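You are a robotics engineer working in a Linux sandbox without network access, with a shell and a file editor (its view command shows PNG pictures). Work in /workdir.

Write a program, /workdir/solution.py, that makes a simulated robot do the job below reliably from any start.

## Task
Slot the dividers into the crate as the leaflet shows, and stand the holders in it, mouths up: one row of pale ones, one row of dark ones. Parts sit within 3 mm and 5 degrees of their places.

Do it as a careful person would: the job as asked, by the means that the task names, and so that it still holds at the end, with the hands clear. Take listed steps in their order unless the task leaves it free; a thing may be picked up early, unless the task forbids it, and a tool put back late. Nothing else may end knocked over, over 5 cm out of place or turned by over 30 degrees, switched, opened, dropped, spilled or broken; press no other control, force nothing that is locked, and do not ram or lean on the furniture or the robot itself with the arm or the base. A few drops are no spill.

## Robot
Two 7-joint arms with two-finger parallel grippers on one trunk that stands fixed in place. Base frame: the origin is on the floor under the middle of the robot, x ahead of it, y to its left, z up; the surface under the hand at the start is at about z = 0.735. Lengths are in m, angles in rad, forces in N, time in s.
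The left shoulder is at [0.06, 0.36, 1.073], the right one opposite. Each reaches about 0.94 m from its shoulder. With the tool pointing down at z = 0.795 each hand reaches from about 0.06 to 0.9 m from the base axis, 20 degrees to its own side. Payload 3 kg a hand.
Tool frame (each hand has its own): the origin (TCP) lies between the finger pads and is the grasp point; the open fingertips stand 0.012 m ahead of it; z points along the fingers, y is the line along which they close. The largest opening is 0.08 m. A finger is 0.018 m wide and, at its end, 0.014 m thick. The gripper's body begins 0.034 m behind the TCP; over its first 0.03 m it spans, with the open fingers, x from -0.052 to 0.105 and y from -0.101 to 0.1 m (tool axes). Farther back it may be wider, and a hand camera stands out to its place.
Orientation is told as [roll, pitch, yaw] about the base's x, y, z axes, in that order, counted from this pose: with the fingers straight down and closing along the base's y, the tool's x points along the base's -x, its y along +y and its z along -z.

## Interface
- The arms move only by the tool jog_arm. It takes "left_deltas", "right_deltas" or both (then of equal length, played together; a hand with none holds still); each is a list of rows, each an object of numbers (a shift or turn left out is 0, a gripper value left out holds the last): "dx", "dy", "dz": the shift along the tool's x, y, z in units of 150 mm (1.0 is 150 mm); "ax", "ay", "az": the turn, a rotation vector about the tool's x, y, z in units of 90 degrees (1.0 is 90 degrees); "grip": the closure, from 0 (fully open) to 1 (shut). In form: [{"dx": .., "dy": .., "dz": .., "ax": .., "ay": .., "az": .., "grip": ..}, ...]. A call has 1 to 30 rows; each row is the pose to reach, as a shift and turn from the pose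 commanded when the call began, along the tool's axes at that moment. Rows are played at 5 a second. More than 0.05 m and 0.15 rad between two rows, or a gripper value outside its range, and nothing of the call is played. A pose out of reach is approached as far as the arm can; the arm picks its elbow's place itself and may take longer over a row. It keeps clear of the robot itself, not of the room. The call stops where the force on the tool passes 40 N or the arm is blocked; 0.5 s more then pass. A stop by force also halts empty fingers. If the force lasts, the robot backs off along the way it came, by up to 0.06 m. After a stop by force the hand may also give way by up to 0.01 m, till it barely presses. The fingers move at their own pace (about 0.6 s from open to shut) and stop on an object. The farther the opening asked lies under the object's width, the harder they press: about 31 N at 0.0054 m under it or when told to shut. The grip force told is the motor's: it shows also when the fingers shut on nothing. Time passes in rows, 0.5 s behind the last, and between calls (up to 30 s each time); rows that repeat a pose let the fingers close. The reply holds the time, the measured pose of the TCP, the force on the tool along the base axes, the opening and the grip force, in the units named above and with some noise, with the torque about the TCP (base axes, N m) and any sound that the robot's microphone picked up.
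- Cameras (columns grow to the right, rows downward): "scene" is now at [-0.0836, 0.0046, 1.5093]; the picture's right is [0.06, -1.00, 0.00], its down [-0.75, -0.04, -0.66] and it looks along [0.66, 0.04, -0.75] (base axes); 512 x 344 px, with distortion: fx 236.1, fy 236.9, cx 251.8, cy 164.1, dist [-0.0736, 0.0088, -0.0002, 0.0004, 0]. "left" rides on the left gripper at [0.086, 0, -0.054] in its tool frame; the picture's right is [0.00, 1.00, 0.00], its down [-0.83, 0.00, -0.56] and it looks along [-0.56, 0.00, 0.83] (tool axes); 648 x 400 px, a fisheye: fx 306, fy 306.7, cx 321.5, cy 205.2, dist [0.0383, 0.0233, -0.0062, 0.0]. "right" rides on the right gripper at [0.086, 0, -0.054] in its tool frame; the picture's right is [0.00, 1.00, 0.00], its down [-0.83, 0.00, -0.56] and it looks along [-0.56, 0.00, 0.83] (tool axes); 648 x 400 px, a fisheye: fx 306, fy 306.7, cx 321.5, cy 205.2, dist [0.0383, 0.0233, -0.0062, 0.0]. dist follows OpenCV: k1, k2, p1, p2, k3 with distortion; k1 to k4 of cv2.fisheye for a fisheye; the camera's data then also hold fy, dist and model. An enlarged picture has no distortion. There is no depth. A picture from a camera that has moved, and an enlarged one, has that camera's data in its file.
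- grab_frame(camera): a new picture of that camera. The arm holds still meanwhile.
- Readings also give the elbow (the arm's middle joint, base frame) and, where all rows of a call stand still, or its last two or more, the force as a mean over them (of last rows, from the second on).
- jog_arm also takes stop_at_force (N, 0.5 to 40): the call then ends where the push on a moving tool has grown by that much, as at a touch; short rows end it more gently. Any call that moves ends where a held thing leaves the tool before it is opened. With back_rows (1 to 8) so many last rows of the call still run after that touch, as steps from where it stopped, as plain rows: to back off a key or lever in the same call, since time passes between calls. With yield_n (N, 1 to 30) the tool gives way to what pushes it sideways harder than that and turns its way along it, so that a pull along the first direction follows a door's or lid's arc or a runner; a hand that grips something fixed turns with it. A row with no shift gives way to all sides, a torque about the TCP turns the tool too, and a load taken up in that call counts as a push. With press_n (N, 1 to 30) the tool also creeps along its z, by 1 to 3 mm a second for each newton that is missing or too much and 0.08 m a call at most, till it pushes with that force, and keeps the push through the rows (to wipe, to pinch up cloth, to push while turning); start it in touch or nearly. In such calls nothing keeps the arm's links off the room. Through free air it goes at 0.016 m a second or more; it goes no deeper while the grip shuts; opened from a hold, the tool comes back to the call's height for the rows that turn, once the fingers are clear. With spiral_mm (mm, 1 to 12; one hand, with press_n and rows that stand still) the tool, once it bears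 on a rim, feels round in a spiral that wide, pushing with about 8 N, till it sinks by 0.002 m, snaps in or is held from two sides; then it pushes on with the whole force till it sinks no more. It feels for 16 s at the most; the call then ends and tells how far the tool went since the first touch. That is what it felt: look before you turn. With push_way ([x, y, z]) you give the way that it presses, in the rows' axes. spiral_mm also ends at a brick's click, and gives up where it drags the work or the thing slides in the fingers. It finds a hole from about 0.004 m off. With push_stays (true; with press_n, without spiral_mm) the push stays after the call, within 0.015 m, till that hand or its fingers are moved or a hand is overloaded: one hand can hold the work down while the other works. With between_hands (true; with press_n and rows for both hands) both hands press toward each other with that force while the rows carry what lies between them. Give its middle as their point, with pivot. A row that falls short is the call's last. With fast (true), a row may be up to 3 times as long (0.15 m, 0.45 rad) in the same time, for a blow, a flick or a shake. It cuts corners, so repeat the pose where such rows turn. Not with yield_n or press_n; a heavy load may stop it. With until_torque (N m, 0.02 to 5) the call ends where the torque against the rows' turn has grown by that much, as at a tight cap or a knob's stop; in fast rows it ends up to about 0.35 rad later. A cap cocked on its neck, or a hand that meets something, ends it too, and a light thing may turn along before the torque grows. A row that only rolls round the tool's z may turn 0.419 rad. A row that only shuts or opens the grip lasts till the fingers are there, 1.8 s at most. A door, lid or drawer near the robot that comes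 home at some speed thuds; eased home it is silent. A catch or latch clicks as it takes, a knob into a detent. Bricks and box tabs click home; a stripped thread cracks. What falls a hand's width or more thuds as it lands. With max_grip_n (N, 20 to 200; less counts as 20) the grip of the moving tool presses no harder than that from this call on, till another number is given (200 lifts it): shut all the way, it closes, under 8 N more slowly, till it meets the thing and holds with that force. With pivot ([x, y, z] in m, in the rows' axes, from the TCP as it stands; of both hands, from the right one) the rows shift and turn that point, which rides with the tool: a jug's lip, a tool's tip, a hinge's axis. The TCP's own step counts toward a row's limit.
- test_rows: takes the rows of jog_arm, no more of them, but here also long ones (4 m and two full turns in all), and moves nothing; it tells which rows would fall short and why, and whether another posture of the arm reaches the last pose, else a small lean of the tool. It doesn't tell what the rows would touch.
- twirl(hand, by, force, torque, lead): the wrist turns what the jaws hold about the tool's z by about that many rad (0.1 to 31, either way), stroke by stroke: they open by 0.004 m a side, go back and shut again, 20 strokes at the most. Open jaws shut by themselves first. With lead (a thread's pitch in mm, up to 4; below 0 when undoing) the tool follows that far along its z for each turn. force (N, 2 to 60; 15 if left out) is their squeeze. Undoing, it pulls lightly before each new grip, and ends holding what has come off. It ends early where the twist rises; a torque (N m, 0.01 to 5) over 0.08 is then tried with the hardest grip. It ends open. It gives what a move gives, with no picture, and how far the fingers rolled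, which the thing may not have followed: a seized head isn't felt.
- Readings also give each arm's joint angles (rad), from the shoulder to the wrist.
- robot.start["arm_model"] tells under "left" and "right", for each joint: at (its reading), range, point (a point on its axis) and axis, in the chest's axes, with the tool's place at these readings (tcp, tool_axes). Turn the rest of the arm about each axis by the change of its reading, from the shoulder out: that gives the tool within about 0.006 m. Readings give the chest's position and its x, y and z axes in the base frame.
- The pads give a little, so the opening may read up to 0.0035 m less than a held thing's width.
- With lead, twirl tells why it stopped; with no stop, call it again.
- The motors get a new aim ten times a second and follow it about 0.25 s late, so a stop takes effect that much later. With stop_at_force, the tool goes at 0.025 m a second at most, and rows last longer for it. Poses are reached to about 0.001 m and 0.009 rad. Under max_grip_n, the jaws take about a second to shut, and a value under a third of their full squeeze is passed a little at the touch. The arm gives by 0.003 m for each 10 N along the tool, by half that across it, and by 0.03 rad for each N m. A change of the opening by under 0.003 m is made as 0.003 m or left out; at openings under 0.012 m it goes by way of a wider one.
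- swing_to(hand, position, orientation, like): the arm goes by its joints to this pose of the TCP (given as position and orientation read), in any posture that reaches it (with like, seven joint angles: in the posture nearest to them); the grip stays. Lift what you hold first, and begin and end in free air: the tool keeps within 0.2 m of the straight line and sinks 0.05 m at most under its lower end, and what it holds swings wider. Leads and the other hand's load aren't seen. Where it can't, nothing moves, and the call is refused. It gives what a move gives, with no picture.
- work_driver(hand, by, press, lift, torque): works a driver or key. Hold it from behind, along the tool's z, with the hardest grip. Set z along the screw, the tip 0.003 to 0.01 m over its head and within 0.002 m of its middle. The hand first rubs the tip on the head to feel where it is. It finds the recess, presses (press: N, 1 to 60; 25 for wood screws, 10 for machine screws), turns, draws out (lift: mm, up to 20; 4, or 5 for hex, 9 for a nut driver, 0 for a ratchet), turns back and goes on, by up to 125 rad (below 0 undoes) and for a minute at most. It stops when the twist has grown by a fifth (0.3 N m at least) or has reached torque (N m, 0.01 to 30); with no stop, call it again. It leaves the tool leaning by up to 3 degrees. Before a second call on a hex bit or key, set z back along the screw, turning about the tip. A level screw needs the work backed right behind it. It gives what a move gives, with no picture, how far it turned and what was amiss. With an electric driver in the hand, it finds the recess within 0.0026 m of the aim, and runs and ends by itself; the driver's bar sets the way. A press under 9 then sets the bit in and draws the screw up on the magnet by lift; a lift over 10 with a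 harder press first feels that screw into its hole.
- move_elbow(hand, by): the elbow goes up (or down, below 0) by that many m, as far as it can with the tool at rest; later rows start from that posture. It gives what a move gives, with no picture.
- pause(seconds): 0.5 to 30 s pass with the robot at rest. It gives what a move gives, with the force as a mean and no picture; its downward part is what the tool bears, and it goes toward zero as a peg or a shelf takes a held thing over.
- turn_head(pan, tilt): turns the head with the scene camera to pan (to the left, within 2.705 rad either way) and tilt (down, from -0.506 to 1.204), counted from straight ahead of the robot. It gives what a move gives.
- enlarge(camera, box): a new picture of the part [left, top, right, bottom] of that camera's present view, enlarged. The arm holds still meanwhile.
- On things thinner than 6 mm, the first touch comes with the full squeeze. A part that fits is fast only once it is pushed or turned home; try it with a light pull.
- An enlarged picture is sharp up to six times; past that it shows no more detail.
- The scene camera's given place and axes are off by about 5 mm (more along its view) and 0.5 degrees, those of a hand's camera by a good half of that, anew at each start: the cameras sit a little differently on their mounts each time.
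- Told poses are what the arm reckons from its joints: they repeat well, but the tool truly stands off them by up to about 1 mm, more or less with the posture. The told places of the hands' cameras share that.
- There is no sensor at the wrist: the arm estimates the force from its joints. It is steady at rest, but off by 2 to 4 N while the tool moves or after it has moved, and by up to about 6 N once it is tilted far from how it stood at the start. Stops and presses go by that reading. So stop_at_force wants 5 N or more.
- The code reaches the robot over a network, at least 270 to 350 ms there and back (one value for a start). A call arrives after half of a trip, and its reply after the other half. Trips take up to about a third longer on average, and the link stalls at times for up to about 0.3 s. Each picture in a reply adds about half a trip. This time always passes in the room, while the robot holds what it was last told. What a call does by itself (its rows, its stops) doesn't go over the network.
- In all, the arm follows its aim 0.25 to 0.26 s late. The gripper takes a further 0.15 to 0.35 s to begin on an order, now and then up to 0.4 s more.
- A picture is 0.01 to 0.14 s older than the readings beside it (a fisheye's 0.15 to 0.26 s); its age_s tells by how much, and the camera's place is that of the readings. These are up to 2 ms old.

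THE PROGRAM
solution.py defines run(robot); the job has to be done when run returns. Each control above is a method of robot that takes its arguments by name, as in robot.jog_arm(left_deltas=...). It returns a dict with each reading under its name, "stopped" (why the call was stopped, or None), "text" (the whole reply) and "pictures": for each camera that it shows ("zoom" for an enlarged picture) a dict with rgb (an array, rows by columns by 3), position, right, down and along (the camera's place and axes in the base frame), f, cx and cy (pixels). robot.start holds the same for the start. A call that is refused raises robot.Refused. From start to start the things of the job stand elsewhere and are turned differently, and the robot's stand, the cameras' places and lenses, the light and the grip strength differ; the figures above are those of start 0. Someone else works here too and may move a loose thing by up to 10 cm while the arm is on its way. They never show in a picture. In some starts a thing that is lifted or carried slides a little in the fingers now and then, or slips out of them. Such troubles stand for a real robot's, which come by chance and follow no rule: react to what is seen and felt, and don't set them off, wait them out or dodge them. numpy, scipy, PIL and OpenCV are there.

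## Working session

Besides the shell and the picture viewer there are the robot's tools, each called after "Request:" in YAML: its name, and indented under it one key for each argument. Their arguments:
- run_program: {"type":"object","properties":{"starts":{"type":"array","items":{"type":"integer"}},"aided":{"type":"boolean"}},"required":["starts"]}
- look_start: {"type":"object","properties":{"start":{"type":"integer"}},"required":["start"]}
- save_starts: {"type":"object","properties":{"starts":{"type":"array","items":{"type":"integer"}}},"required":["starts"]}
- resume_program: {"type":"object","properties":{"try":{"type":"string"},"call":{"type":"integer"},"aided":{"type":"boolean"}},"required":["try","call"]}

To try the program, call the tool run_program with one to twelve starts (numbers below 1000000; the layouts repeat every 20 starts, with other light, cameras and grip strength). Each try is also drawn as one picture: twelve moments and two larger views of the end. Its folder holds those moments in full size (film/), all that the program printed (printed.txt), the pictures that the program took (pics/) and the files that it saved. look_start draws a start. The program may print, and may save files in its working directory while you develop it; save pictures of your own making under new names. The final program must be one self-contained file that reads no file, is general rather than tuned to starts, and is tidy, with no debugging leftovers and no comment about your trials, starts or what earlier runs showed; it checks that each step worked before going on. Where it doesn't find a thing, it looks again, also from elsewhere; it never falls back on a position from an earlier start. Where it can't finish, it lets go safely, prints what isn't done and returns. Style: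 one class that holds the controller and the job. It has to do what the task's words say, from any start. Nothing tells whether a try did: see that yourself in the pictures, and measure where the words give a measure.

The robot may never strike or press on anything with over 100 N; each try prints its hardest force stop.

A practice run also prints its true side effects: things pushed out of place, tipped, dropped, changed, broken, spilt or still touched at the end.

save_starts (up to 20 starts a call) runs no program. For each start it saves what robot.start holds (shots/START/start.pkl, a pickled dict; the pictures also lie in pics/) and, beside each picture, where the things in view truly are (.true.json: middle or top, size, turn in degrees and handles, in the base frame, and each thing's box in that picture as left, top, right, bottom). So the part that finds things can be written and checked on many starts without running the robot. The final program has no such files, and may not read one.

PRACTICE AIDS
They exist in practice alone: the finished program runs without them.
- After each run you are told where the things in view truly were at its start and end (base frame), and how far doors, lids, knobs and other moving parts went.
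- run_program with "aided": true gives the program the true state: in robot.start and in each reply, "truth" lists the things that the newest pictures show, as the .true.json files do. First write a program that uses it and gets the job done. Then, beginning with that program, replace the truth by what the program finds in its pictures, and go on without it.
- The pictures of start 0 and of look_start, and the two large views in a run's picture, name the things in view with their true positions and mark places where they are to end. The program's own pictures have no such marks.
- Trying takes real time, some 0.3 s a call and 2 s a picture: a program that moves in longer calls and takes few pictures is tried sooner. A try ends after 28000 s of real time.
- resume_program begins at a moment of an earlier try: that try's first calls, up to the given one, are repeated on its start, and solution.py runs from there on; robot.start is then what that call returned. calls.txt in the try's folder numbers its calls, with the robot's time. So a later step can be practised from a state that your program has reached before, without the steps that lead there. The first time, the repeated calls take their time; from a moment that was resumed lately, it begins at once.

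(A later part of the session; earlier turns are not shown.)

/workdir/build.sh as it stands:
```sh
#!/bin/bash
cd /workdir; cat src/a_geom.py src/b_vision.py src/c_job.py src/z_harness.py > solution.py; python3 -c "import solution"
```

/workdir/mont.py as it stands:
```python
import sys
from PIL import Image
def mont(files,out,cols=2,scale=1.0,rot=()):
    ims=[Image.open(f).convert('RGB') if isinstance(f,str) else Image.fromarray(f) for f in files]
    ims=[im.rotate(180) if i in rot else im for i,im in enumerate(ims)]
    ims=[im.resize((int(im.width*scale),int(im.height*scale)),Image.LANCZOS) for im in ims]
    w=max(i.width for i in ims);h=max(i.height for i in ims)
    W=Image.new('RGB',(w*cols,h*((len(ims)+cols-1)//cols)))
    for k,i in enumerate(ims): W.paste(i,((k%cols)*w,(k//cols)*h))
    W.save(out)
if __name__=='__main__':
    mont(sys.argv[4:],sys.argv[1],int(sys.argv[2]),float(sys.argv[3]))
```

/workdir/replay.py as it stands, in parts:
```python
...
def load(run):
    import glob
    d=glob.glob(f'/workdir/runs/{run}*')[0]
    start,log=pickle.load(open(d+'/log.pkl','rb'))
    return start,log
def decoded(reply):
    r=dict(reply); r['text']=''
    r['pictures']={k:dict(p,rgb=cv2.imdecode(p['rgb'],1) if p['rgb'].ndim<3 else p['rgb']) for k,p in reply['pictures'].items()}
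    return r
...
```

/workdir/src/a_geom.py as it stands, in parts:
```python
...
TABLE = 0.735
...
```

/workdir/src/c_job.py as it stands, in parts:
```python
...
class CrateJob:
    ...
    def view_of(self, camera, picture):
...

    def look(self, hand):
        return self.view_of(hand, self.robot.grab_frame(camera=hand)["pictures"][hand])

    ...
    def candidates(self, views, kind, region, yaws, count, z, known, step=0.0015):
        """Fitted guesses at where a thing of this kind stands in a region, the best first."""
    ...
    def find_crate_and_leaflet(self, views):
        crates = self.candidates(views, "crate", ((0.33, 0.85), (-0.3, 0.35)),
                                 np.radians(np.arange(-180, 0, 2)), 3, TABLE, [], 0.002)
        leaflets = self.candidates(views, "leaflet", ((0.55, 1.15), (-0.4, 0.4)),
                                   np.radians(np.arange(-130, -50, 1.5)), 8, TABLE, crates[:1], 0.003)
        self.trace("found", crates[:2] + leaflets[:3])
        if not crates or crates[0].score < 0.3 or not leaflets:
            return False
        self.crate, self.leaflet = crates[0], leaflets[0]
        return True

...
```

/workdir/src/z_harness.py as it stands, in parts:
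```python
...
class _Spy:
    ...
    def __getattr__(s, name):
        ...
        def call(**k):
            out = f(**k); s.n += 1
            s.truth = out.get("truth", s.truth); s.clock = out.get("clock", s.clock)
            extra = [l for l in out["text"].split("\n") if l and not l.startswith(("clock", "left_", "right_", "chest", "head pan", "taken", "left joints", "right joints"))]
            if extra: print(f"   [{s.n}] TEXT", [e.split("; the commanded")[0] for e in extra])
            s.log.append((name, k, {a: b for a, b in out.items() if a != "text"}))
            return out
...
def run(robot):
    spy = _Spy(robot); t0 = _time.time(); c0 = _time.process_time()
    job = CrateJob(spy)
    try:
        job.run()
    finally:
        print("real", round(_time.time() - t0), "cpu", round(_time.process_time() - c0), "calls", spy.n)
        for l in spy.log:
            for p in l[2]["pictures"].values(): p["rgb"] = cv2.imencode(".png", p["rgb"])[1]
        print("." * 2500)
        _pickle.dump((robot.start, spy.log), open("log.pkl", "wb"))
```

```bash
cd /workdir && python3 - <<'EOF'
s=open('src/c_job.py').read()
s=s.replace('''        leaflets = self.candidates(views, "leaflet", ((0.55, 1.15), (-0.4, 0.4)),
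                                   np.radians(np.arange(-130, -50, 1.5)), 8, TABLE, crates[:1], 0.003)
''','''        leaflets = self.candidates([self.look("scene")], "leaflet", ((0.6, 1.15), (-0.4, 0.4)),
                                   np.radians(np.arange(-130, -50, 1.5)), 10, TABLE, [], 0.004)
''')
s=s.replace('''    def look(self, hand):
        return self.view_of(hand, self.robot.grab_frame(camera=hand)["pictures"][hand])''','''    def look(self, camera):
        return self.view_of(camera, self.robot.grab_frame(camera=camera)["pictures"][camera])''')
open('src/c_job.py','w').write(s)
s=open('src/z_harness.py').read()
s=s.replace('print("." * 2500)','print(" " * 2500)')
s=s.replace('''            if extra: print''','''            extra = [e for e in extra if "has an f, cx" not in e]
            if extra: print''')
open('src/z_harness.py','w').write(s)
EOF
./build.sh
```

```text
(no output)
```

Request:
run_program:
  starts: [4,5]
  aided: true

```text
start 4: the program ran to its end; ended at 480 s after 224 calls; force stops 0; side effects: cr stained is still touched; picture: runs/007_start4/film.png
truly, at the start (base frame, m): carrying crate middle [0.601, 0.077, 0.77], turned -75.0 degrees; long divider middle [0.385, 0.1, 0.772], turned -90.0 degrees; short divider middle [0.59, -0.15, 0.772], turned 0.0 degrees; short divider middle [0.59, -0.205, 0.772], turned 0.0 degrees; short divider middle [0.59, -0.26, 0.772], turned 0.0 degrees; bare holder middle [0.429, 0.374, 0.794], turned -12.0 degrees; bare holder middle [0.568, 0.56, 0.794], turned -97.0 degrees; bare holder middle [0.736, 0.359, 0.794], turned -71.0 degrees; bare holder middle [0.428, -0.227, 0.794], turned -14.0 degrees; stained holder middle [0.453, 0.566, 0.794], turned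 108.0 degrees; stained holder middle [0.628, 0.341, 0.794], turned -165.0 degrees; stained holder middle [0.731, 0.476, 0.794], turned 34.0 degrees; stained holder middle [0.404, -0.111, 0.794], turned -2.0 degrees; leaflet middle [0.872, 0.007, 0.868], turned -93.0 degrees
truly, at the end (base frame, m): carrying crate middle [0.601, 0.077, 0.77], turned -75.0 degrees; long divider middle [0.601, 0.077, 0.772], turned -75.0 degrees; short divider middle [0.621, 0.004, 0.772], turned 15.0 degrees; short divider middle [0.601, 0.077, 0.772], turned -165.0 degrees; short divider middle [0.581, 0.15, 0.772], turned -165.0 degrees; bare holder middle [0.608, 0.197, 0.802], turned 15.0 degrees; bare holder middle [0.629, 0.123, 0.802], turned -164.0 degrees; bare holder middle [0.649, 0.05, 0.802], turned -164.0 degrees; bare holder middle [0.668, -0.022, 0.802], turned 105.0 degrees; stained holder middle [0.552, 0.178, 0.931], turned 15.0 degrees; stained holder middle [0.628, 0.341, 0.794], turned -165.0 degrees; stained holder middle [0.731, 0.476, 0.794], turned 34.0 degrees; stained holder middle [0.594, -0.042, 0.802], turned -74.0 degrees; leaflet middle [0.872, 0.007, 0.868], turned -93.0 degrees

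start 5: the program ran to its end; ended at 584 s after 262 calls; force stops 0; side effects: none; picture: runs/007_start5/film.png
truly, at the start (base frame, m): carrying crate middle [0.525, -0.098, 0.77], turned -91.0 degrees; long divider middle [0.335, -0.1, 0.772], turned -90.0 degrees; short divider middle [0.54, -0.35, 0.772], turned 0.0 degrees; short divider middle [0.54, -0.405, 0.772], turned 0.0 degrees; short divider middle [0.54, -0.46, 0.772], turned 0.0 degrees; bare holder middle [0.364, 0.204, 0.794], turned 99.0 degrees; bare holder middle [0.554, 0.256, 0.794], turned 66.0 degrees; bare holder middle [0.579, 0.141, 0.794], turned -172.0 degrees; bare holder middle [0.421, -0.541, 0.794], turned -168.0 degrees; stained holder middle [0.357, 0.361, 0.794], turned -78.0 degrees; stained holder middle [0.466, 0.138, 0.794], turned -80.0 degrees; stained holder middle [0.693, 0.283, 0.794], turned -65.0 degrees; stained holder middle [0.374, -0.356, 0.794], turned 99.0 degrees; leaflet middle [0.821, -0.065, 0.868], turned -83.0 degrees
truly, at the end (base frame, m): carrying crate middle [0.525, -0.098, 0.77], turned -91.0 degrees; long divider middle [0.525, -0.098, 0.772], turned -91.0 degrees; short divider middle [0.525, -0.098, 0.772], turned 179.0 degrees; short divider middle [0.527, -0.022, 0.772], turned 179.0 degrees; short divider middle [0.523, -0.174, 0.772], turned -1.0 degrees; bare holder middle [0.566, 0.014, 0.802], turned -1.0 degrees; bare holder middle [0.564, -0.061, 0.802], turned -1.0 degrees; bare holder middle [0.563, -0.137, 0.802], turned -92.0 degrees; bare holder middle [0.559, -0.212, 0.802], turned -91.0 degrees; stained holder middle [0.49, 0.014, 0.802], turned -2.0 degrees; stained holder middle [0.488,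 -0.059, 0.802], turned -91.0 degrees; stained holder middle [0.487, -0.135, 0.802], turned -91.0 degrees; stained holder middle [0.484, -0.211, 0.802], turned -1.0 degrees
```

```bash
cd /workdir && cut -c1-210 runs/007_start4/printed.txt | grep -v '^ *$' | head -150
```

```text
[11 7s] found 
      crate(0.610,0.072,0.770 y-74.3 l0.0 s0.58 err 9.3,-4.6,0.0 0.7d t0)
      crate(0.603,0.097,0.770 y-74.1 l0.0 s0.38 err 2.3,20.2,0.0 0.9d t0)
      leaflet(0.890,0.004,0.867 y-91.7 l0.0 s0.69)
      leaflet(0.909,0.011,0.867 y-92.4 l0.0 s0.54)
      leaflet(0.872,0.108,0.867 y-75.4 l0.0 s0.45)
[24 45s] calibrated {'left': 'm[-9.1, 3.4, -2.0, 1.6, 18.1, -9.0]', 'right': 'm[5.4, 3.9, -5.8, 2.0, -16.1, -2.4]', 'scene': 'm[11.2, -7.0, -4.1, -9.7, -12.5, -0.5]'} crate(0.607,0.073,0.770 y-74.1 l0.0 s0.58 e
[33 52s] guesses 0.71 0.71 0.68 0.68 0.65 0.65 0.60 0.60 0.28 0.27 0.27 0.26 0.24 0.24 0.22 0.22 0.20 0.20 0.15 0.12 0.12 0.11 0.11 0.06
[33 52s] guesses 0.74 0.54 0.51 0.20
[33 52s] guesses 0.67 0.66 0.61 0.56 0.47 0.45 0.41 0.38 0.37 0.29 0.25 0.25 0.22 0.20
[33 52s] calibrated {'left': 'm[-1.3, -1.2, -4.2, -1.4, 10.0, -0.8]', 'right': 'm[1.2, -1.8, -0.6, -1.8, -3.5, -3.5]', 'scene': 'm[-0.2, -1.3, -5.7, -7.3, -6.2, 7.2]'} crate(0.601,0.077,0.770 y-74.7 l0.0 s0.58 
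      pale(0.429,0.373,0.794 y78.2 l0.0 s0.71 b166 err -0.4,-0.6,0.0 0.2d t0)
      dark(0.731,0.476,0.794 y33.6 l0.0 s0.71 b64 err -0.3,-0.3,0.0 -0.4d t0)
      dark(0.452,0.566,0.794 y18.0 l0.0 s0.68 b67 err -0.7,0.2,0.0 0.0d t0)
      dark(0.628,0.341,0.794 y15.4 l0.0 s0.68 b61 err -0.1,-0.3,0.0 0.4d t0)
      pale(0.567,0.560,0.794 y82.8 l0.0 s0.65 b146 err -0.6,-0.4,0.0 -0.2d t0)
      pale(0.736,0.359,0.794 y19.1 l0.0 s0.65 b147 err -0.0,0.3,0.0 0.1d t0)
      pale(0.428,-0.227,0.794 y75.7 l0.0 s0.60 b180 err 0.4,-0.3,0.0 -0.3d t0)
      dark(0.404,-0.111,0.794 y-2.5 l0.0 s0.60 b73 err 0.0,-0.5,0.0 -0.5d t0)
      long(0.385,0.099,0.772 y90.1 l0.0 s0.74 err -0.4,-0.6,0.0 0.1d t0)
      short(0.590,-0.150,0.772 y0.0 l0.0 s0.67 err -0.1,-0.4,0.0 0.0d t0)
      short(0.590,-0.205,0.772 y0.0 l0.0 s0.66 err 0.0,-0.4,0.0 0.0d t0)
      short(0.590,-0.261,0.772 y0.0 l0.0 s0.61 err 0.2,-0.5,0.0 0.0d t0)
[33 52s] plan long(0.385,0.099,0.772 y90.1 l0.0 s0.74 err -0.4,-0.6,0.0 0.1d t0) left 1.1896
[36 81s] update long(0.385,0.099,0.772 y90.1 l0.0 s0.74 err -0.4,-0.6,0.0 0.1d t0) fit[s0.81 n575 e[0.3, 0.1, 0.4, 1.7, 1.6, 1.0]]
[39 89s] gripped long(0.385,0.099,0.772 y90.0 l0.0 s0.74 err -0.2,-0.8,0.0 -0.0d t0) 0.0057 m[-0.1, 0.1, -0.6, 0.0, -3.0, 0.0]
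[40 89s] load long(0.385,0.099,0.772 y90.0 l0.0 s0.74 err -0.2,-0.8,0.0 -0.0d t0) fit[s0.82 n53 e[0.5, 0.4, 1.5, 12.1, 14.8, 6.0]] m[0.3, 0.3, 0.1, 3.6, 4.8, 0.3]
[40 89s]   now long(0.385,0.099,0.772 y-90.0 l0.2 s0.74 err 0.1,-0.6,0.2 0.0d t0)
[44 96s] load long(0.600,0.076,0.842 y-74.7 l0.0 s0.74 err 0.5,-0.7,-0.0 0.3d t0) fit[s0.86 n337 e[0.4, 0.2, 0.8, 4.8, 3.7, 3.6]] m[0.1, 0.1, 0.3, -19.1, -3.1, 0.1]
[44 96s]   now long(0.601,0.076,0.842 y-74.7 l1.1 s0.74 err 0.9,-0.5,-0.3 0.3d t0)
[44 96s] update crate(0.601,0.077,0.770 y-74.7 l0.0 s0.58 err -0.1,-0.4,0.0 0.3d t0) fit[s0.84 n399 e[0.2, 0.1, 0.1, 1.8, 1.3, 1.0]]
[44 96s] off 0.0003 m[0.1, 0.9, -0.3, 18.9, 3.8, 1.2]
   [45] TEXT ['stopped in row 29 (left hand): the force on the tool changed by as much as was asked']
[45 104s] lowered stopped in row 29 (left hand): the force 0.0001 [-0.2, 0.7, 0.5]
[48 109s] update crate(0.601,0.077,0.770 y-74.8 l0.0 s0.58 err 0.3,-0.2,0.0 0.2d t0) fit[s0.86 n419 e[0.2, 0.1, 0.2, 1.8, 1.4, 1.0]]
[48 109s] check long(0.601,0.077,0.772 y-74.8 l0.0 s0.74 err 0.1,-0.3,0.0 0.2d t0) fit[s0.91 n240 e[0.8, 0.1, 0.9, 3.2, 10.8, 1.3]] m[0.0, -0.2, 0.1, -3.7, -3.0, -1.8]
[48 109s] plan short(0.590,-0.150,0.772 y0.0 l0.0 s0.67 err -0.1,-0.4,0.0 0.0d t0) right 2.6713
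[52 118s] update short(0.590,-0.150,0.772 y0.0 l0.0 s0.67 err -0.1,-0.4,0.0 0.0d t0) fit[s0.81 n256 e[0.4, 0.2, 0.5, 1.9, 2.0, 1.9]]
[55 126s] gripped short(0.590,-0.150,0.772 y0.0 l0.0 s0.67 err -0.4,0.3,0.0 0.0d t0) 0.0054 m[0.1, -0.1, -0.1, 0.0, 2.0, -4.5]
[56 126s] load short(0.590,-0.150,0.772 y0.0 l0.0 s0.67 err -0.4,0.3,0.0 0.0d t0) fit[s0.87 n44 e[0.8, 0.5, 1.5, 9.1, 10.8, 10.0]] m[-0.6, 0.1, 0.4, 3.6, -12.7, 0.9]
[56 126s]   now short(0.590,-0.150,0.772 y0.2 l0.7 s0.67 err 0.1,0.1,-0.2 0.2d t0)
[60 133s] load short(0.621,0.004,0.842 y15.2 l0.2 s0.67 err 0.0,0.5,-0.5 0.2d t1) fit[s0.84 n78 e[0.7, 0.3, 1.3, 8.0, 10.0, 7.4]] m[0.4, 0.0, -0.5, 1.1, -1.6, -0.9]
[60 133s]   now short(0.621,0.003,0.842 y15.2 l0.3 s0.67 err -0.3,0.4,0.1 0.2d t1)
[60 133s] update crate(0.601,0.077,0.770 y-74.8 l0.0 s0.58 err 0.1,-0.3,0.0 0.2d t0) fit[s0.81 n858 e[0.1, 0.1, 0.1, 1.1, 1.0, 0.9]]
[60 133s] off 0.0006 m[-0.7, 0.3, -0.0, -1.0, 5.5, -0.9]
[63 136s] load short(0.621,0.004,0.842 y15.2 l0.2 s0.67 err 0.0,0.7,-0.1 0.2d t1) fit[s0.85 n79 e[0.7, 0.3, 1.3, 8.1, 9.9, 7.1]] m[0.2, 0.0, -0.3, -0.2, -1.0, -0.2]
[63 136s]   now short(0.621,0.004,0.842 y15.2 l0.1 s0.67 err -0.1,0.6,0.3 0.2d t1)
[63 136s] update crate(0.601,0.077,0.770 y-74.7 l0.0 s0.58 err 0.2,0.3,0.0 0.3d t0) fit[s0.83 n860 e[0.1, 0.1, 0.1, 1.1, 1.0, 0.8]]
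[63 136s] off 0.0004 m[-0.3, 0.2, 0.3, -0.3, -2.6, -0.5]
   [64] TEXT ['stopped in row 30 (right hand): the force on the tool changed by as much as was asked']
[64 144s] lowered stopped in row 30 (right hand): the forc 0.0012 [-3.4, -2.3, 0.5]
[67 147s] update crate(0.601,0.077,0.770 y-74.7 l0.0 s0.58 err 0.2,0.3,0.0 0.3d t0) fit[s0.85 n968 e[0.1, 0.1, 0.1, 1.2, 1.1, 0.8]]
[67 147s] check short(0.621,0.004,0.772 y15.2 l0.0 s0.67 err -0.9,-0.2,0.0 0.2d t0) fit[s0.92 n79 e[3.0, 1.5, 3.9, 26.0, 29.4, 3.0]] m[0.0, 0.2, 0.6, -1.2, 2.6, 0.1]
[67 147s] plan short(0.590,-0.205,0.772 y0.0 l0.0 s0.66 err 0.0,-0.4,0.0 0.0d t0) right 3.1111
[71 156s] update short(0.590,-0.205,0.772 y0.0 l0.0 s0.66 err 0.0,-0.4,0.0 0.0d t0) fit[s0.83 n303 e[0.5, 0.2, 0.4, 1.9, 1.9, 1.6]]
[74 163s] gripped short(0.591,-0.206,0.772 y0.0 l0.0 s0.66 err 0.6,0.2,0.0 0.0d t0) 0.0054 m[1.0, -0.4, 0.3, -1.0, -9.0, -2.8]
[75 163s] load short(0.591,-0.206,0.772 y0.0 l0.0 s0.66 err 0.6,0.2,0.0 0.0d t0) fit[s0.82 n44 e[0.8, 0.5, 1.5, 8.9, 12.0, 10.1]] m[-1.3, 0.1, -0.3, 6.4, -5.6, 2.4]
[75 163s]   now short(0.590,-0.207,0.772 y-180.0 l0.9 s0.66 err 0.4,-0.8,0.4 0.0d t0)
[80 176s] load short(0.601,0.077,0.842 y15.4 l0.5 s0.66 err 0.0,-0.3,0.5 -0.6d t1) fit[s0.87 n63 e[0.7, 0.4, 1.4, 8.5, 10.3, 9.7]] m[0.2, -0.1, -0.2, -0.9, -1.2, -1.3]
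[80 176s]   now short(0.601,0.077,0.842 y15.5 l0.4 s0.66 err -0.2,-0.4,0.7 -0.5d t1)
[80 176s] update crate(0.601,0.077,0.770 y-74.8 l0.0 s0.58 err 0.1,0.1,0.0 0.2d t0) fit[s0.79 n1004 e[0.1, 0.1, 0.1, 1.0, 0.9, 0.7]]
[80 176s] off 0.0011 m[-0.4, 0.8, -0.2, 2.4, -7.4, 5.1]
[83 178s] load short(0.601,0.077,0.842 y15.0 l0.1 s0.66 err -0.5,-0.5,0.8 0.0d t1) fit[s0.86 n63 e[0.7, 0.4, 1.4, 8.3, 10.3, 9.7]] m[0.0, 0.0, -0.1, -0.8, -0.6, -0.4]
[83 178s]   now short(0.600,0.078,0.842 y15.0 l0.2 s0.66 err -0.5,-0.5,0.9 0.0d t1)
[83 178s] update crate(0.601,0.077,0.770 y-74.8 l0.0 s0.58 err 0.2,0.4,0.0 0.2d t0) fit[s0.80 n1002 e[0.1, 0.1, 0.1, 1.0, 0.9, 0.7]]
[83 178s] off 0.0005 m[-0.4, -0.3, -0.1, 2.7, 1.8, -3.1]
[86 181s] load short(0.601,0.078,0.842 y15.5 l0.4 s0.66 err -0.6,-0.4,1.0 -0.5d t1) fit[s0.85 n63 e[0.7, 0.4, 1.4, 8.5, 10.3, 9.9]] m[0.0, 0.0, -0.1, -0.3, -0.3, -0.1]
[86 181s]   now short(0.601,0.078,0.842 y15.5 l0.3 s0.66 err -0.7,-0.4,1.1 -0.5d t1)
[86 181s] update crate(0.601,0.077,0.770 y-74.8 l0.0 s0.58 err -0.1,0.3,0.0 0.2d t0) fit[s0.78 n1004 e[0.1, 0.1, 0.1, 1.0, 0.9, 0.7]]
[86 181s] off 0.0006 m[0.3, -0.1, 0.0, -5.7, 1.8, 5.4]
[89 184s] load short(0.601,0.078,0.842 y15.0 l0.2 s0.66 err -0.5,0.6,0.9 0.0d t1) fit[s0.86 n63 e[0.7, 0.4, 1.4, 8.5, 10.3, 9.8]] m[0.1, 0.0, -0.1, 0.2, -0.4, -0.1]
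[89 184s]   now short(0.601,0.078,0.842 y15.0 l0.2 s0.66 err -0.6,0.6,1.0 0.0d t1)
[89 184s] update crate(0.601,0.077,0.770 y-74.8 l0.0 s0.58 err -0.0,0.4,0.0 0.2d t0) fit[s0.79 n1007 e[0.1, 0.1, 0.1, 1.0, 0.9, 0.7]]
[89 184s] off 0.0005 m[0.3, 0.0, -0.1, 2.8, 2.0, -3.4]
   [90] TEXT ['stopped in row 29 (right hand): the force on the tool changed by as much as was asked']
[90 191s] lowered stopped in row 29 (right hand): the forc 0.0020 [-0.8, -1.4, 2.3]
[93 195s] update crate(0.601,0.078,0.770 y-74.8 l0.0 s0.58 err 0.1,0.5,0.0 0.2d t0) fit[s0.82 n1072 e[0.1, 0.1, 0.1, 1.1, 1.0, 0.7]]
[93 195s] check short(0.601,0.077,0.772 y15.2 l0.0 s0.66 err -0.9,0.3,0.0 0.2d t0) fit[s0.92 n79 e[3.0, 1.5, 3.9, 26.0, 29.4, 3.1]] m[0.0, 0.1, 0.6, -0.4, 2.9, -0.3]
[93 195s] plan short(0.590,-0.261,0.772 y0.0 l0.0 s0.61 err 0.2,-0.5,0.0 0.0d t0) right 3.3238
[97 204s] update short(0.590,-0.261,0.772 y0.0 l0.0 s0.61 err 0.2,-0.5,0.0 0.0d t0) fit[s0.85 n320 e[0.5, 0.1, 0.4, 1.8, 1.9, 1.7]]
[100 211s] gripped short(0.591,-0.261,0.772 y0.0 l0.0 s0.61 err 0.7,-0.2,0.0 0.0d t0) 0.0054 m[-0.3, -0.6, 0.1, 2.0, -2.0, 0.5]
[101 211s] load short(0.591,-0.261,0.772 y0.0 l0.0 s0.61 err 0.7,-0.2,0.0 0.0d t0) fit[s0.76 n44 e[0.8, 0.5, 1.6, 9.1, 17.1, 10.0]] m[-0.5, 0.1, -0.3, 7.8, 1.4, 0.3]
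[101 211s]   now short(0.591,-0.262,0.772 y180.0 l0.6 s0.61 err 0.5,-0.7,0.3 -0.0d t0)
[106 225s] load short(0.581,0.151,0.842 y15.2 l0.0 s0.61 err -0.1,-0.1,0.8 0.2d t1) fit[s0.86 n64 e[0.7, 0.5, 1.4, 8.6, 10.4, 10.0]] m[0.2, -0.0, 0.4, -2.0, -11.1, 0.5]
[106 225s]   now short(0.581,0.151,0.842 y15.2 l0.6 s0.61 err -0.1,-0.1,0.6 0.2d t1)
[106 225s] update crate(0.601,0.077,0.770 y-74.8 l0.0 s0.58 err 0.1,0.3,0.0 0.2d t0) fit[s0.82 n941 e[0.1, 0.1, 0.1, 1.0, 0.9, 0.8]]
[106 225s] off 0.0004 m[-0.5, -0.3, -0.6, 2.1, 10.6, -1.7]
[107 232s] lowered None -0.0001 [-1.3, -4.9, 6.6]
[110 237s] update crate(0.601,0.077,0.770 y-74.7 l0.0 s0.58 err 0.2,0.4,0.0 0.3d t0) fit[s0.85 n1085 e[0.1, 0.1, 0.1, 1.1, 0.9, 0.7]]
[110 237s] check short(0.581,0.151,0.772 y15.2 l0.0 s0.61 err -0.1,0.6,0.0 0.2d t0) fit[s0.93 n78 e[3.0, 1.5, 3.8, 26.0, 29.3, 3.0]] m[0.0, 0.0, 0.4, -0.1, 1.6, -1.4]
[110 237s] plan pale(0.429,0.373,0.794 y78.2 l0.0 s0.71 b166 err -0.4,-0.6,0.0 0.2d t0) left 1.1387
[113 248s] update pale(0.429,0.373,0.794 y78.2 l0.0 s0.71 b166 err -0.4,-0.6,0.0 0.2d t0) fit[s0.85 n205 e[0.3, 0.3, 0.3, 1.9, 1.8, 5.4]]
[116 255s] gripped pale(0.429,0.373,0.794 y78.1 l0.0 s0.71 b166 err 1.0,-1.0,0.0 0.1d t0) 0.0054 m[-1.3, -1.4, -0.0, 3.6, -3.9, 1.8]
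[117 255s] load pale(0.429,0.373,0.794 y78.1 l0.0 s0.71 b166 err 1.0,-1.0,0.0 0.1d t0) fit[s0.78 n135 e[0.6, 0.3, 0.4, 5.1, 3.9, 9.7]] m[1.5, 0.6, -0.7, 2.1, 1.5, -1.0]
[117 255s]   now pale(0.428,0.373,0.795 y78.1 l0.3 s0.71 b166 err -0.1,-0.7,0.8 0.1d t0)
[120 262s] load pale(0.606,0.196,0.941 y105.0 l0.6 s0.71 b166 err 0.8,-0.7,0.5 0.0d t0) fit[s0.70 n135 e[0.6, 0.3, 0.4, 4.6, 4.1, 9.9]] m[0.2, 0.1, -0.1, 2.4, -1.2, -2.7]
[120 262s]   now pale(0.606,0.196,0.941 y105.2 l0.7 s0.71 b166 err 0.8,-0.6,0.6 0.2d t0)
[120 262s] update crate(0.601,0.077,0.770 y-74.8 l0.0 s0.58 err -0.1,0.3,0.0 0.2d t0) fit[s0.80 n340 e[0.2, 0.2, 0.3, 1.9, 1.8, 1.8]]
[120 262s] off 0.0021 m[-0.7, 1.4, 0.8, -8.3, 9.4, -1.9]
[122 264s] load pale(0.607,0.197,0.939 y105.2 l0.1 s0.71 b166 err 1.1,-0.3,1.1 0.2d t1) fit[s0.70 n135 e[0.7, 0.3, 0.5, 5.0, 4.3, 10.0]] m[0.2, 0.1, -0.2, 0.2, -0.8, -3.1]
[122 264s]   now pale(0.607,0.197,0.939 y105.4 l0.1 s0.71 b166 err 1.2,-0.1,1.3 0.4d t1)
[122 264s] update crate(0.601,0.076,0.770 y-74.7 l0.0 s0.58 err -0.2,-0.5,0.0 0.3d t0) fit[s0.81 n323 e[0.2, 0.2, 0.4, 1.9, 1.8, 1.9]]
[122 264s] off 0.0005 m[-0.7, 0.5, -0.2, 1.9, 1.3, 1.6]
[124 266s] load pale(0.608,0.196,0.940 y105.4 l0.4 s0.71 b166 err -0.0,-0.7,0.8 0.4d t1) fit[s0.69 n135 e[0.7, 0.3, 0.5, 4.9, 4.3, 10.1]] m[0.1, 0.0, -0.1, 0.7, -1.2, -1.0]
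[124 266s]   now pale(0.608,0.196,0.940 y105.4 l0.4 s0.71 b166 err -0.0,-0.6,0.9 0.4d t1)
[124 266s] update crate(0.601,0.076,0.770 y-74.7 l0.0 s0.58 err 0.2,-0.6,0.0 0.3d t0) fit[s0.81 n313 e[0.2, 0.3, 0.4, 1.9, 1.8, 2.0]]
[124 266s] off 0.0008 m[0.4, -0.5, 0.4, 1.9, -5.7, 3.1]
[126 268s] load pale(0.608,0.196,0.939 y105.4 l0.2 s0.71 b166 err 0.6,-1.0,1.3 0.4d t1) fit[s0.70 n135 e[0.6, 0.3, 0.5, 4.8, 4.3, 9.9]] m[0.1, 0.1, -0.1, -0.7, -0.4, -1.6]
[126 268s]   now pale(0.608,0.196,0.939 y105.5 l0.2 s0.71 b166 err 0.7,-0.9,1.4 0.5d t1)
[126 268s] update crate(0.601,0.076,0.770 y-74.7 l0.0 s0.58 err -0.3,-0.6,0.0 0.3d t0) fit[s0.81 n320 e[0.2, 0.2, 0.4, 1.9, 1.8, 1.9]]
[126 268s] off 0.0006 m[0.0, -0.0, 0.0, 3.3, 2.9, 4.4]
[127 277s] lowered None 0.0013 [0.0, 1.8, 4.6]
[130 281s] update crate(0.601,0.076,0.770 y-74.8 l0.0 s0.58 err -0.2,-0.6,0.0 0.2d t0) fit[s0.83 n682 e[0.2, 0.1, 0.2, 1.6, 1.2, 1.2]]
[130 281s] check pale(0.608,0.196,0.802 y105.2 l0.0 s0.71 b166 err -0.1,-0.7,0.0 0.2d t0) fit[s0.83 n178 e[1.0, 1.2, 0.6, 10.8, 7.8, 6.4]] m[-0.7, 0.4, 0.6, 3.3, 3.0, -5.1]
[130 281s] plan pale(0.428,-0.227,0.794 y75.7 l0.0 s0.60 b180 err 0.4,-0.3,0.0 -0.3d t0) right 1.2694
[133 289s] update pale(0.428,-0.227,0.794 y75.7 l0.0 s0.60 b180 err 0.4,-0.3,0.0 -0.3d t0) fit[s0.84 n209 e[0.3, 0.3, 0.3, 1.7, 1.9, 5.5]]
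[136 296s] gripped pale(0.429,-0.227,0.794 y75.6 l0.0 s0.60 b180 err 0.8,0.3,0.0 -0.4d t0) 0.0054 m[0.2, -0.5, -0.5, 0.6, 4.9, -2.8]
[137 296s] load pale(0.429,-0.227,0.794 y75.6 l0.0 s0.60 b180 err 0.8,0.3,0.0 -0.4d t0) fit[s0.78 n141 e[0.6, 0.3, 0.4, 5.0, 3.7, 9.2]] m[-0.6, 0.3, -0.0, 0.6, -4.6, 2.7]
[137 296s]   now pale(0.429,-0.227,0.795 y165.6 l0.1 s0.60 b180 err 0.9,-0.0,0.6 -0.4d t0)
[141 307s] load pale(0.668,-0.025,0.939 y-75.1 l0.2 s0.60 b180 err -0.5,-0.2,0.7 -0.1d t0) fit[s0.74 n141 e[0.6, 0.3, 0.4, 4.1, 3.9, 8.9]] m[0.2, 0.1, -0.2, -2.4, 0.6, -4.7]
[141 307s]   now pale(0.667,-0.025,0.939 y-74.8 l0.3 s0.60 b180 err -0.7,-0.4,0.8 0.2d t0)
[141 307s] update crate(0.601,0.076,0.770 y-74.8 l0.0 s0.58 err 0.1,-0.7,0.0 0.2d t0) fit[s0.86 n708 e[0.2, 0.1, 0.2, 1.7, 1.4, 1.0]]
[141 307s] off 0.0022 m[-1.8, -0.1, -0.5, 5.4, -1.7, -1.2]
[143 309s] load pale(0.667,-0.024,0.939 y-74.3 l0.2 s0.60 b180 err -0.8,-0.6,0.3 -0.3d t0) fit[s0.75 n142 e[0.6, 0.3, 0.4, 4.0, 3.9, 8.9]] m[0.2, 0.1, -0.1, -0.1, -0.9, -2.5]
[143 309s]   now pale(0.667,-0.024,0.939 y-74.2 l0.2 s0.60 b180 err -0.8,-0.7,0.3 -0.2d t0)
[143 309s] update crate(0.600,0.077,0.770 y-74.8 l0.0 s0.58 err -0.5,-0.4,0.0 0.2d t0) fit[s0.86 n713 e[0.2, 0.1, 0.2, 1.7, 1.4, 1.0]]
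[143 309s] off 0.0008 m[-0.5, -0.3, -0.2, -2.5, -1.4, 10.1]
[145 312s] load pale(0.667,-0.023,0.940 y-74.7 l0.1 s0.60 b180 err -1.0,-0.0,1.3 0.3d t0) fit[s0.73 n142 e[0.6, 0.3, 0.4, 4.0, 3.9, 8.9]] m[0.1, 0.0, -0.1, 0.2, -0.6, -0.4]
[145 312s]   now pale(0.667,-0.023,0.940 y-74.7 l0.1 s0.60 b180 err -1.0,-0.1,1.4 0.3d t0)
[145 312s] update crate(0.601,0.077,0.770 y-74.8 l0.0 s0.58 err -0.4,-0.3,0.0 0.2d t0) fit[s0.86 n721 e[0.2, 0.1, 0.2, 1.7, 1.4, 1.0]]
[145 312s] off 0.0003 m[0.4, -0.2, 0.9, -1.6, -0.9, 1.9]
   [146] TEXT ['stopped in row 28 (right hand): the force on the tool changed by as much as was asked']
[146 320s] lowered stopped in row 28 (right hand): the forc 0.0010 [-0.1, -1.3, 2.8]
[149 324s] update crate(0.601,0.077,0.770 y-74.8 l0.0 s0.58 err -0.3,-0.4,0.0 0.2d t0) fit[s0.84 n804 e[0.2, 0.1, 0.2, 1.6, 1.3, 1.0]]
[149 324s] check pale(0.667,-0.023,0.802 y-74.8 l0.0 s0.60 b180 err -0.9,-1.1,-0.0 0.2d t0) fit[s0.85 n183 e[1.0, 1.2, 0.6, 10.3, 7.6, 6.4]] m[-1.4, -0.2, 0.1, -6.7, 0.9, -1.8]
[149 324s] plan pale(0.567,0.560,0.794 y82.8 l0.0 s0.65 b146 err -0.6,-0.4,0.0 -0.2d t0) left 1.3472
[152 332s] update pale(0.567,0.560,0.794 y82.8 l0.0 s0.65 b146 err -0.6,-0.4,0.0 -0.2d t0) fit[s0.84 n207 e[0.3, 0.3, 0.3, 1.8, 1.9, 5.4]]
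[155 339s] gripped pale(0.569,0.560,0.794 y82.7 l0.0 s0.65 b146 err 0.7,2.2,-0.0 0.7d t0) 0.0054 m[0.5, -2.0, 0.0, 3.4, -2.3, 5.5]
[156 339s] load pale(0.569,0.560,0.794 y82.7 l0.0 s0.65 b146 err 0.7,2.2,-0.0 0.7d t0) fit[s0.78 n146 e[0.4, 0.3, 0.3, 3.6, 4.4, 6.0]] m[0.2, -0.2, -1.9, -0.2, -3.3, 14.5]
[156 339s]   now pale(0.569,0.558,0.795 y-8.4 l0.3 s0.65 b146 err 0.6,-0.1,1.1 -0.4d t0)
[159 347s] load pale(0.624,0.122,0.942 y-74.7 l0.4 s0.65 b146 err -0.7,0.0,1.2 -0.7d t0) fit[s0.77 n155 e[0.4, 0.3, 0.3, 3.4, 3.8, 5.8]] m[-0.1, 0.0, -0.1, 5.4, 1.8, -2.5]
[159 347s]   now pale(0.624,0.122,0.942 y-74.6 l0.3 s0.65 b146 err -0.9,0.1,1.1 -0.6d t0)
[159 347s] update crate(0.600,0.077,0.770 y-74.8 l0.0 s0.58 err -0.5,-0.1,0.0 0.2d t0) fit[s0.85 n755 e[0.2, 0.1, 0.3, 1.7, 1.5, 0.9]]
[159 347s] off 0.0033 m[0.2, 3.2, 2.9, -1.7, 4.3, 3.3]
[161 349s] load pale(0.627,0.123,0.939 y-75.1 l0.3 s0.65 b146 err -0.8,-0.4,1.9 -1.1d t0) fit[s0.78 n155 e[0.4, 0.2, 0.3, 3.4, 3.8, 5.7]] m[-0.0, 0.0, -0.0, 0.1, -0.1, -0.2]
[161 349s]   now pale(0.627,0.123,0.939 y-75.1 l0.3 s0.65 b146 err -0.8,-0.4,1.9 -1.1d t0)
[161 349s] update crate(0.601,0.077,0.770 y-74.7 l0.0 s0.58 err -0.4,-0.4,0.0 0.3d t0) fit[s0.84 n752 e[0.2, 0.1, 0.3, 1.7, 1.5, 1.0]]
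[161 349s] off 0.0010 m[0.1, 0.0, -0.6, -2.8, 5.4, -5.3]
[163 351s] load pale(0.627,0.123,0.939 y-74.5 l0.4 s0.65 b146 err -1.0,-0.8,1.1 -0.5d t0) fit[s0.77 n155 e[0.4, 0.2, 0.3, 3.5, 3.9, 5.8]] m[-0.1, 0.0, 0.0, 0.3, 0.8, -0.7]
[163 351s]   now pale(0.627,0.123,0.939 y-74.5 l0.4 s0.65 b146 err -1.0,-0.9,1.0 -0.5d t0)
```

```bash
cd /workdir && cut -c1-210 runs/007_start4/printed.txt | grep -v '^ *$' | tail -14; grep -E "lowered|check|real" runs/007_start5/printed.txt | sed -E 's/\(.*\)//; s/stopped in row.*forc[e]?/stop/' | cut -c1-150
```

```text
[218 473s]   now dark(0.530,0.178,0.942 y-74.5 l2.9 s0.68 b67 err -7.8,0.7,5.4 -0.5d t2)
[218 473s] update crate(0.601,0.077,0.770 y-74.7 l0.0 s0.58 err 0.2,-0.2,0.0 0.3d t0) fit[s0.85 n267 e[0.2, 0.2, 0.4, 1.9, 1.9, 1.7]]
[218 473s] off 0.0069 m[-2.8, 1.9, 4.4, -48.0, 16.5, 4.8]
[220 475s] load dark(0.535,0.177,0.939 y-74.9 l0.2 s0.68 b67 err -8.5,0.7,5.3 -0.9d t5) fit[s0.44 n150 e[0.6, 0.4, 0.3, 4.9, 6.8, 7.1]] m[1.2, -1.9, -4.1, 50.0, -4.9, -5.1]
[220 475s]   now dark(0.530,0.177,0.942 y-74.6 l2.7 s0.68 b67 err -12.7,0.6,7.8 -0.6d t5)
[220 475s] update crate(0.601,0.077,0.770 y-74.7 l0.0 s0.58 err 0.3,-0.3,0.0 0.3d t0) fit[s0.83 n260 e[0.2, 0.2, 0.4, 1.9, 1.9, 1.8]]
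[220 475s] off 0.0066 m[-1.2, 2.0, 3.7, -46.7, 5.5, 1.1]
[222 478s] load dark(0.534,0.177,0.940 y-74.5 l0.1 s0.68 b67 err -13.1,0.5,7.6 -0.5d t8) fit[s0.41 n146 e[0.6, 0.4, 0.4, 5.4, 6.7, 7.8]] m[-0.3, -1.7, -3.5, 46.5, -20.8, -3.2]
[222 478s]   now dark(0.531,0.175,0.942 y-74.5 l2.8 s0.68 b67 err -16.4,-1.5,9.6 -0.5d t8)
[222 478s] update crate(0.601,0.077,0.770 y-74.7 l0.0 s0.58 err 0.0,-0.2,0.0 0.3d t0) fit[s0.81 n231 e[0.2, 0.3, 0.4, 2.0, 1.8, 2.0]]
[222 478s] off 0.0063 m[0.4, 2.6, 3.6, -45.1, 19.8, 6.1]
[224 480s] load dark(0.535,0.176,0.940 y-74.8 l0.1 s0.68 b67 err -16.7,-2.2,9.1 0.2d t10) fit[s0.30 n145 e[0.7, 0.4, 0.4, 6.7, 6.2, 11.9]] m[-0.2, 0.1, -0.2, -7.5, 1.0, 1.4]
[224 480s]   now dark(0.535,0.176,0.940 y-74.8 l0.1 s0.68 b67 err -16.7,-2.2,9.1 0.2d t10)
real 604 cpu 29 calls 224
[45 104s] lowered stop -0.0003 [-0.9, 0.3, 0.5]
[48 109s] check long fit[s0.92 n212 e[0.8, 0.2, 0.9, 3.7, 12.2, 1.4]] m[-0.9, -0.8, -0.4, -16.8, -4.6, 0.9]
[63 138s] lowered stop 0.0538 [-0.8, -0.7, -0.1]
[71 151s] lowered stop 0.0269 [-0.5, -1.0, 1.1]
[76 166s] lowered stop 0.0005 [-1.5, -0.1, 1.9]
[79 170s] check short fit[s0.93 n81 e[3.0, 1.5, 3.9, 26.0, 29.4, 2.9]] m[-0.0, -0.1, 0.1, 0.6, -0.9, -0.2]
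[96 210s] lowered stop 0.0003 [-0.1, -0.2, 1.1]
[99 214s] check short fit[s0.94 n108 e[3.0, 0.2, 3.9, 4.9, 29.3, 2.7]] m[-0.0, -0.6, 0.2, -12.9, 2.6, 1.3]
[122 260s] lowered stop -0.0002 [-0.8, -0.7, 2.0]
[125 264s] check short fit[s0.95 n109 e[3.0, 0.2, 3.8, 4.7, 29.2, 2.6]] m[-0.0, -0.5, 0.5, -10.9, -1.9, 0.3]
[136 298s] lowered None 0.0011 [-1.1, -0.7, 5.1]
[139 303s] check pale fit[s0.78 n181 e[1.0, 1.2, 0.6, 10.7, 8.0, 7.1]] m[0.5, -0.2, 0.4, -6.1, -0.2, 8.1]
[156 342s] lowered stop 0.0008 [-0.3, 0.5, 0.7]
[159 346s] check pale fit[s0.84 n182 e[1.0, 1.2, 0.6, 10.7, 7.8, 6.0]] m[0.8, 0.8, 0.1, -5.7, -0.1, 10.1]
[170 378s] lowered stop 0.0009 [-0.4, -1.0, 1.6]
[173 382s] check pale fit[s0.77 n171 e[1.4, 1.5, 0.7, 13.4, 10.2, 7.5]] m[0.3, -0.2, 0.1, -3.4, -2.1, -3.7]
[183 411s] lowered stop 0.0009 [-1.2, -1.5, 2.4]
[186 415s] check pale fit[s0.84 n171 e[1.3, 1.5, 0.7, 12.9, 9.6, 6.7]] m[0.2, 0.0, 0.2, -6.3, 0.5, -9.7]
[199 452s] lowered stop 0.0009 [-0.5, -0.3, 0.9]
[202 456s] check dark fit[s0.71 n181 e[1.2, 1.5, 0.7, 13.4, 9.0, 7.1]] m[0.1, 0.3, -1.3, -4.9, 4.7, 2.2]
[222 498s] lowered stop 0.0012 [-0.5, -0.2, 2.3]
[225 503s] check dark fit[s0.72 n183 e[1.1, 1.2, 0.6, 10.9, 8.8, 6.8]] m[-0.4, 1.6, 0.3, -4.1, -5.5, -17.6]
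[239 534s] lowered stop 0.0011 [-1.1, -0.2, 3.0]
[242 538s] check dark fit[s0.75 n171 e[1.3, 1.6, 0.7, 14.0, 10.0, 7.1]] m[-0.5, -0.2, 0.6, -1.7, 4.9, 6.1]
[258 574s] lowered stop 0.0011 [-0.6, 0.0, 0.6]
[261 578s] check dark fit[s0.78 n170 e[1.4, 1.6, 0.7, 14.0, 9.8, 7.9]] m[-0.7, 1.2, 0.6, 3.2, -0.4, 7.5]
real 712 cpu 30 calls 262
```

View /workdir/runs/007_start5/film.png

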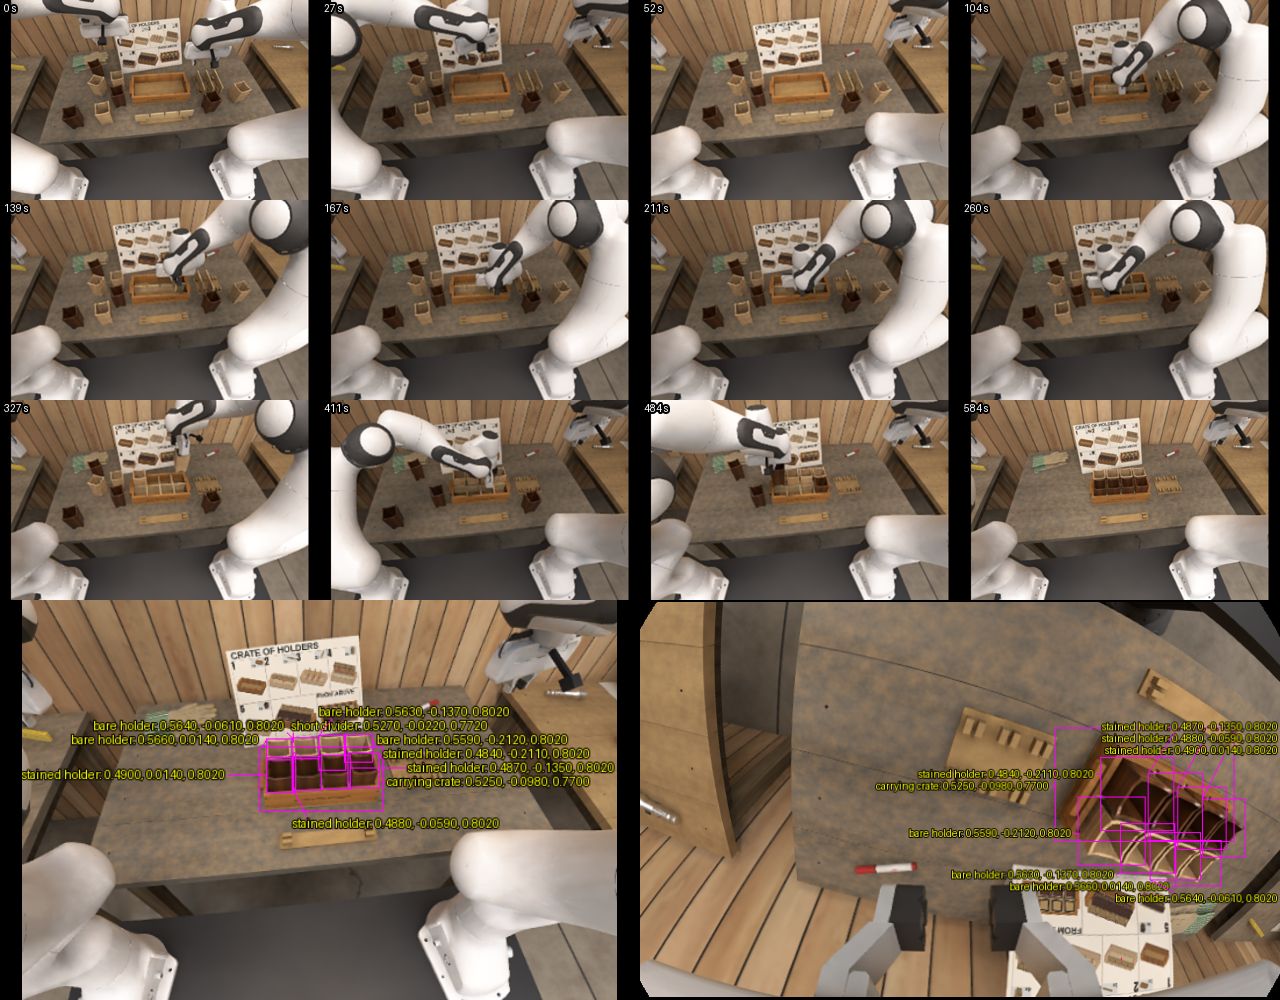

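```bash
cd /workdir && cut -c1-210 runs/007_start4/printed.txt | grep -v '^ *$' | tail -26 | head -13; cat > t5.py <<'EOF'
from replay import *
st,log=load('007_start4')
pics=[(i+1,decoded(r)['pictures']) for i,(n,k,r) in enumerate(log) if r['pictures'] and i>190]
print([i for i,_ in pics])
mont([list(p.values())[0]['rgb'] for i,p in pics][-8:-2],'/tmp/a.png',2,1)
EOF
python3 t5.py
```

```text
[206 447s] update crate(0.601,0.077,0.770 y-74.7 l0.0 s0.58 err -0.1,0.0,0.0 0.3d t0) fit[s0.79 n679 e[0.2, 0.2, 0.2, 1.6, 1.5, 1.1]]
[206 447s] check dark(0.594,-0.043,0.802 y15.3 l0.0 s0.60 b73 err 0.1,-0.9,0.0 -0.7d t0) fit[s0.76 n182 e[1.1, 1.3, 0.6, 11.5, 8.4, 6.6]] m[0.3, 0.1, -0.4, -4.7, 3.4, 14.6]
[206 447s] plan dark(0.452,0.566,0.794 y18.0 l0.0 s0.68 b67 err -0.7,0.2,0.0 0.0d t0) left 1.2239
[209 455s] update dark(0.452,0.566,0.794 y18.0 l0.0 s0.68 b67 err -0.7,0.2,0.0 0.0d t0) fit[s0.81 n205 e[0.3, 0.3, 0.4, 1.9, 1.7, 5.9]]
[212 462s] gripped dark(0.453,0.567,0.794 y17.7 l0.0 s0.68 b67 err 1.1,-0.5,0.0 -0.3d t0) 0.0054 m[2.1, 0.5, 0.8, 0.3, -4.7, -5.2]
[213 462s] load dark(0.453,0.567,0.794 y17.7 l0.0 s0.68 b67 err 1.1,-0.5,0.0 -0.3d t0) fit[s0.82 n154 e[0.4, 0.2, 0.3, 3.4, 3.7, 5.7]] m[-1.5, -0.3, -2.5, 0.8, 1.8, 14.1]
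[213 462s]   now dark(0.453,0.567,0.795 y17.2 l0.1 s0.68 b67 err 0.7,-0.2,1.1 -0.8d t0)
[216 471s] load dark(0.532,0.177,0.937 y-74.6 l0.2 s0.68 b67 err -0.1,-0.4,1.4 -0.6d t0) fit[s0.60 n155 e[0.5, 0.3, 0.3, 4.5, 4.6, 6.3]] m[1.9, -1.6, -2.8, 33.3, -13.0, -0.2]
[216 471s]   now dark(0.529,0.177,0.939 y-74.6 l1.9 s0.68 b67 err -3.4,0.1,3.1 -0.6d t0)
[216 471s] update crate(0.601,0.077,0.770 y-74.7 l0.0 s0.58 err -0.3,0.1,0.0 0.3d t0) fit[s0.85 n228 e[0.2, 0.3, 0.4, 1.9, 1.8, 2.0]]
[216 471s] off 0.0077 m[-2.3, 4.5, 0.8, -31.9, 10.5, 2.6]
[218 473s] load dark(0.535,0.177,0.940 y-74.5 l0.2 s0.68 b67 err -3.5,0.5,2.9 -0.5d t2) fit[s0.51 n154 e[0.5, 0.4, 0.3, 5.1, 5.3, 7.1]] m[2.0, -2.1, -4.0, 45.2, -13.8, -1.5]
[218 473s]   now dark(0.530,0.178,0.942 y-74.5 l2.9 s0.68 b67 err -7.8,0.7,5.4 -0.5d t2)
[195, 198, 200, 202, 206, 209, 213, 216, 218, 220, 222, 224]
```

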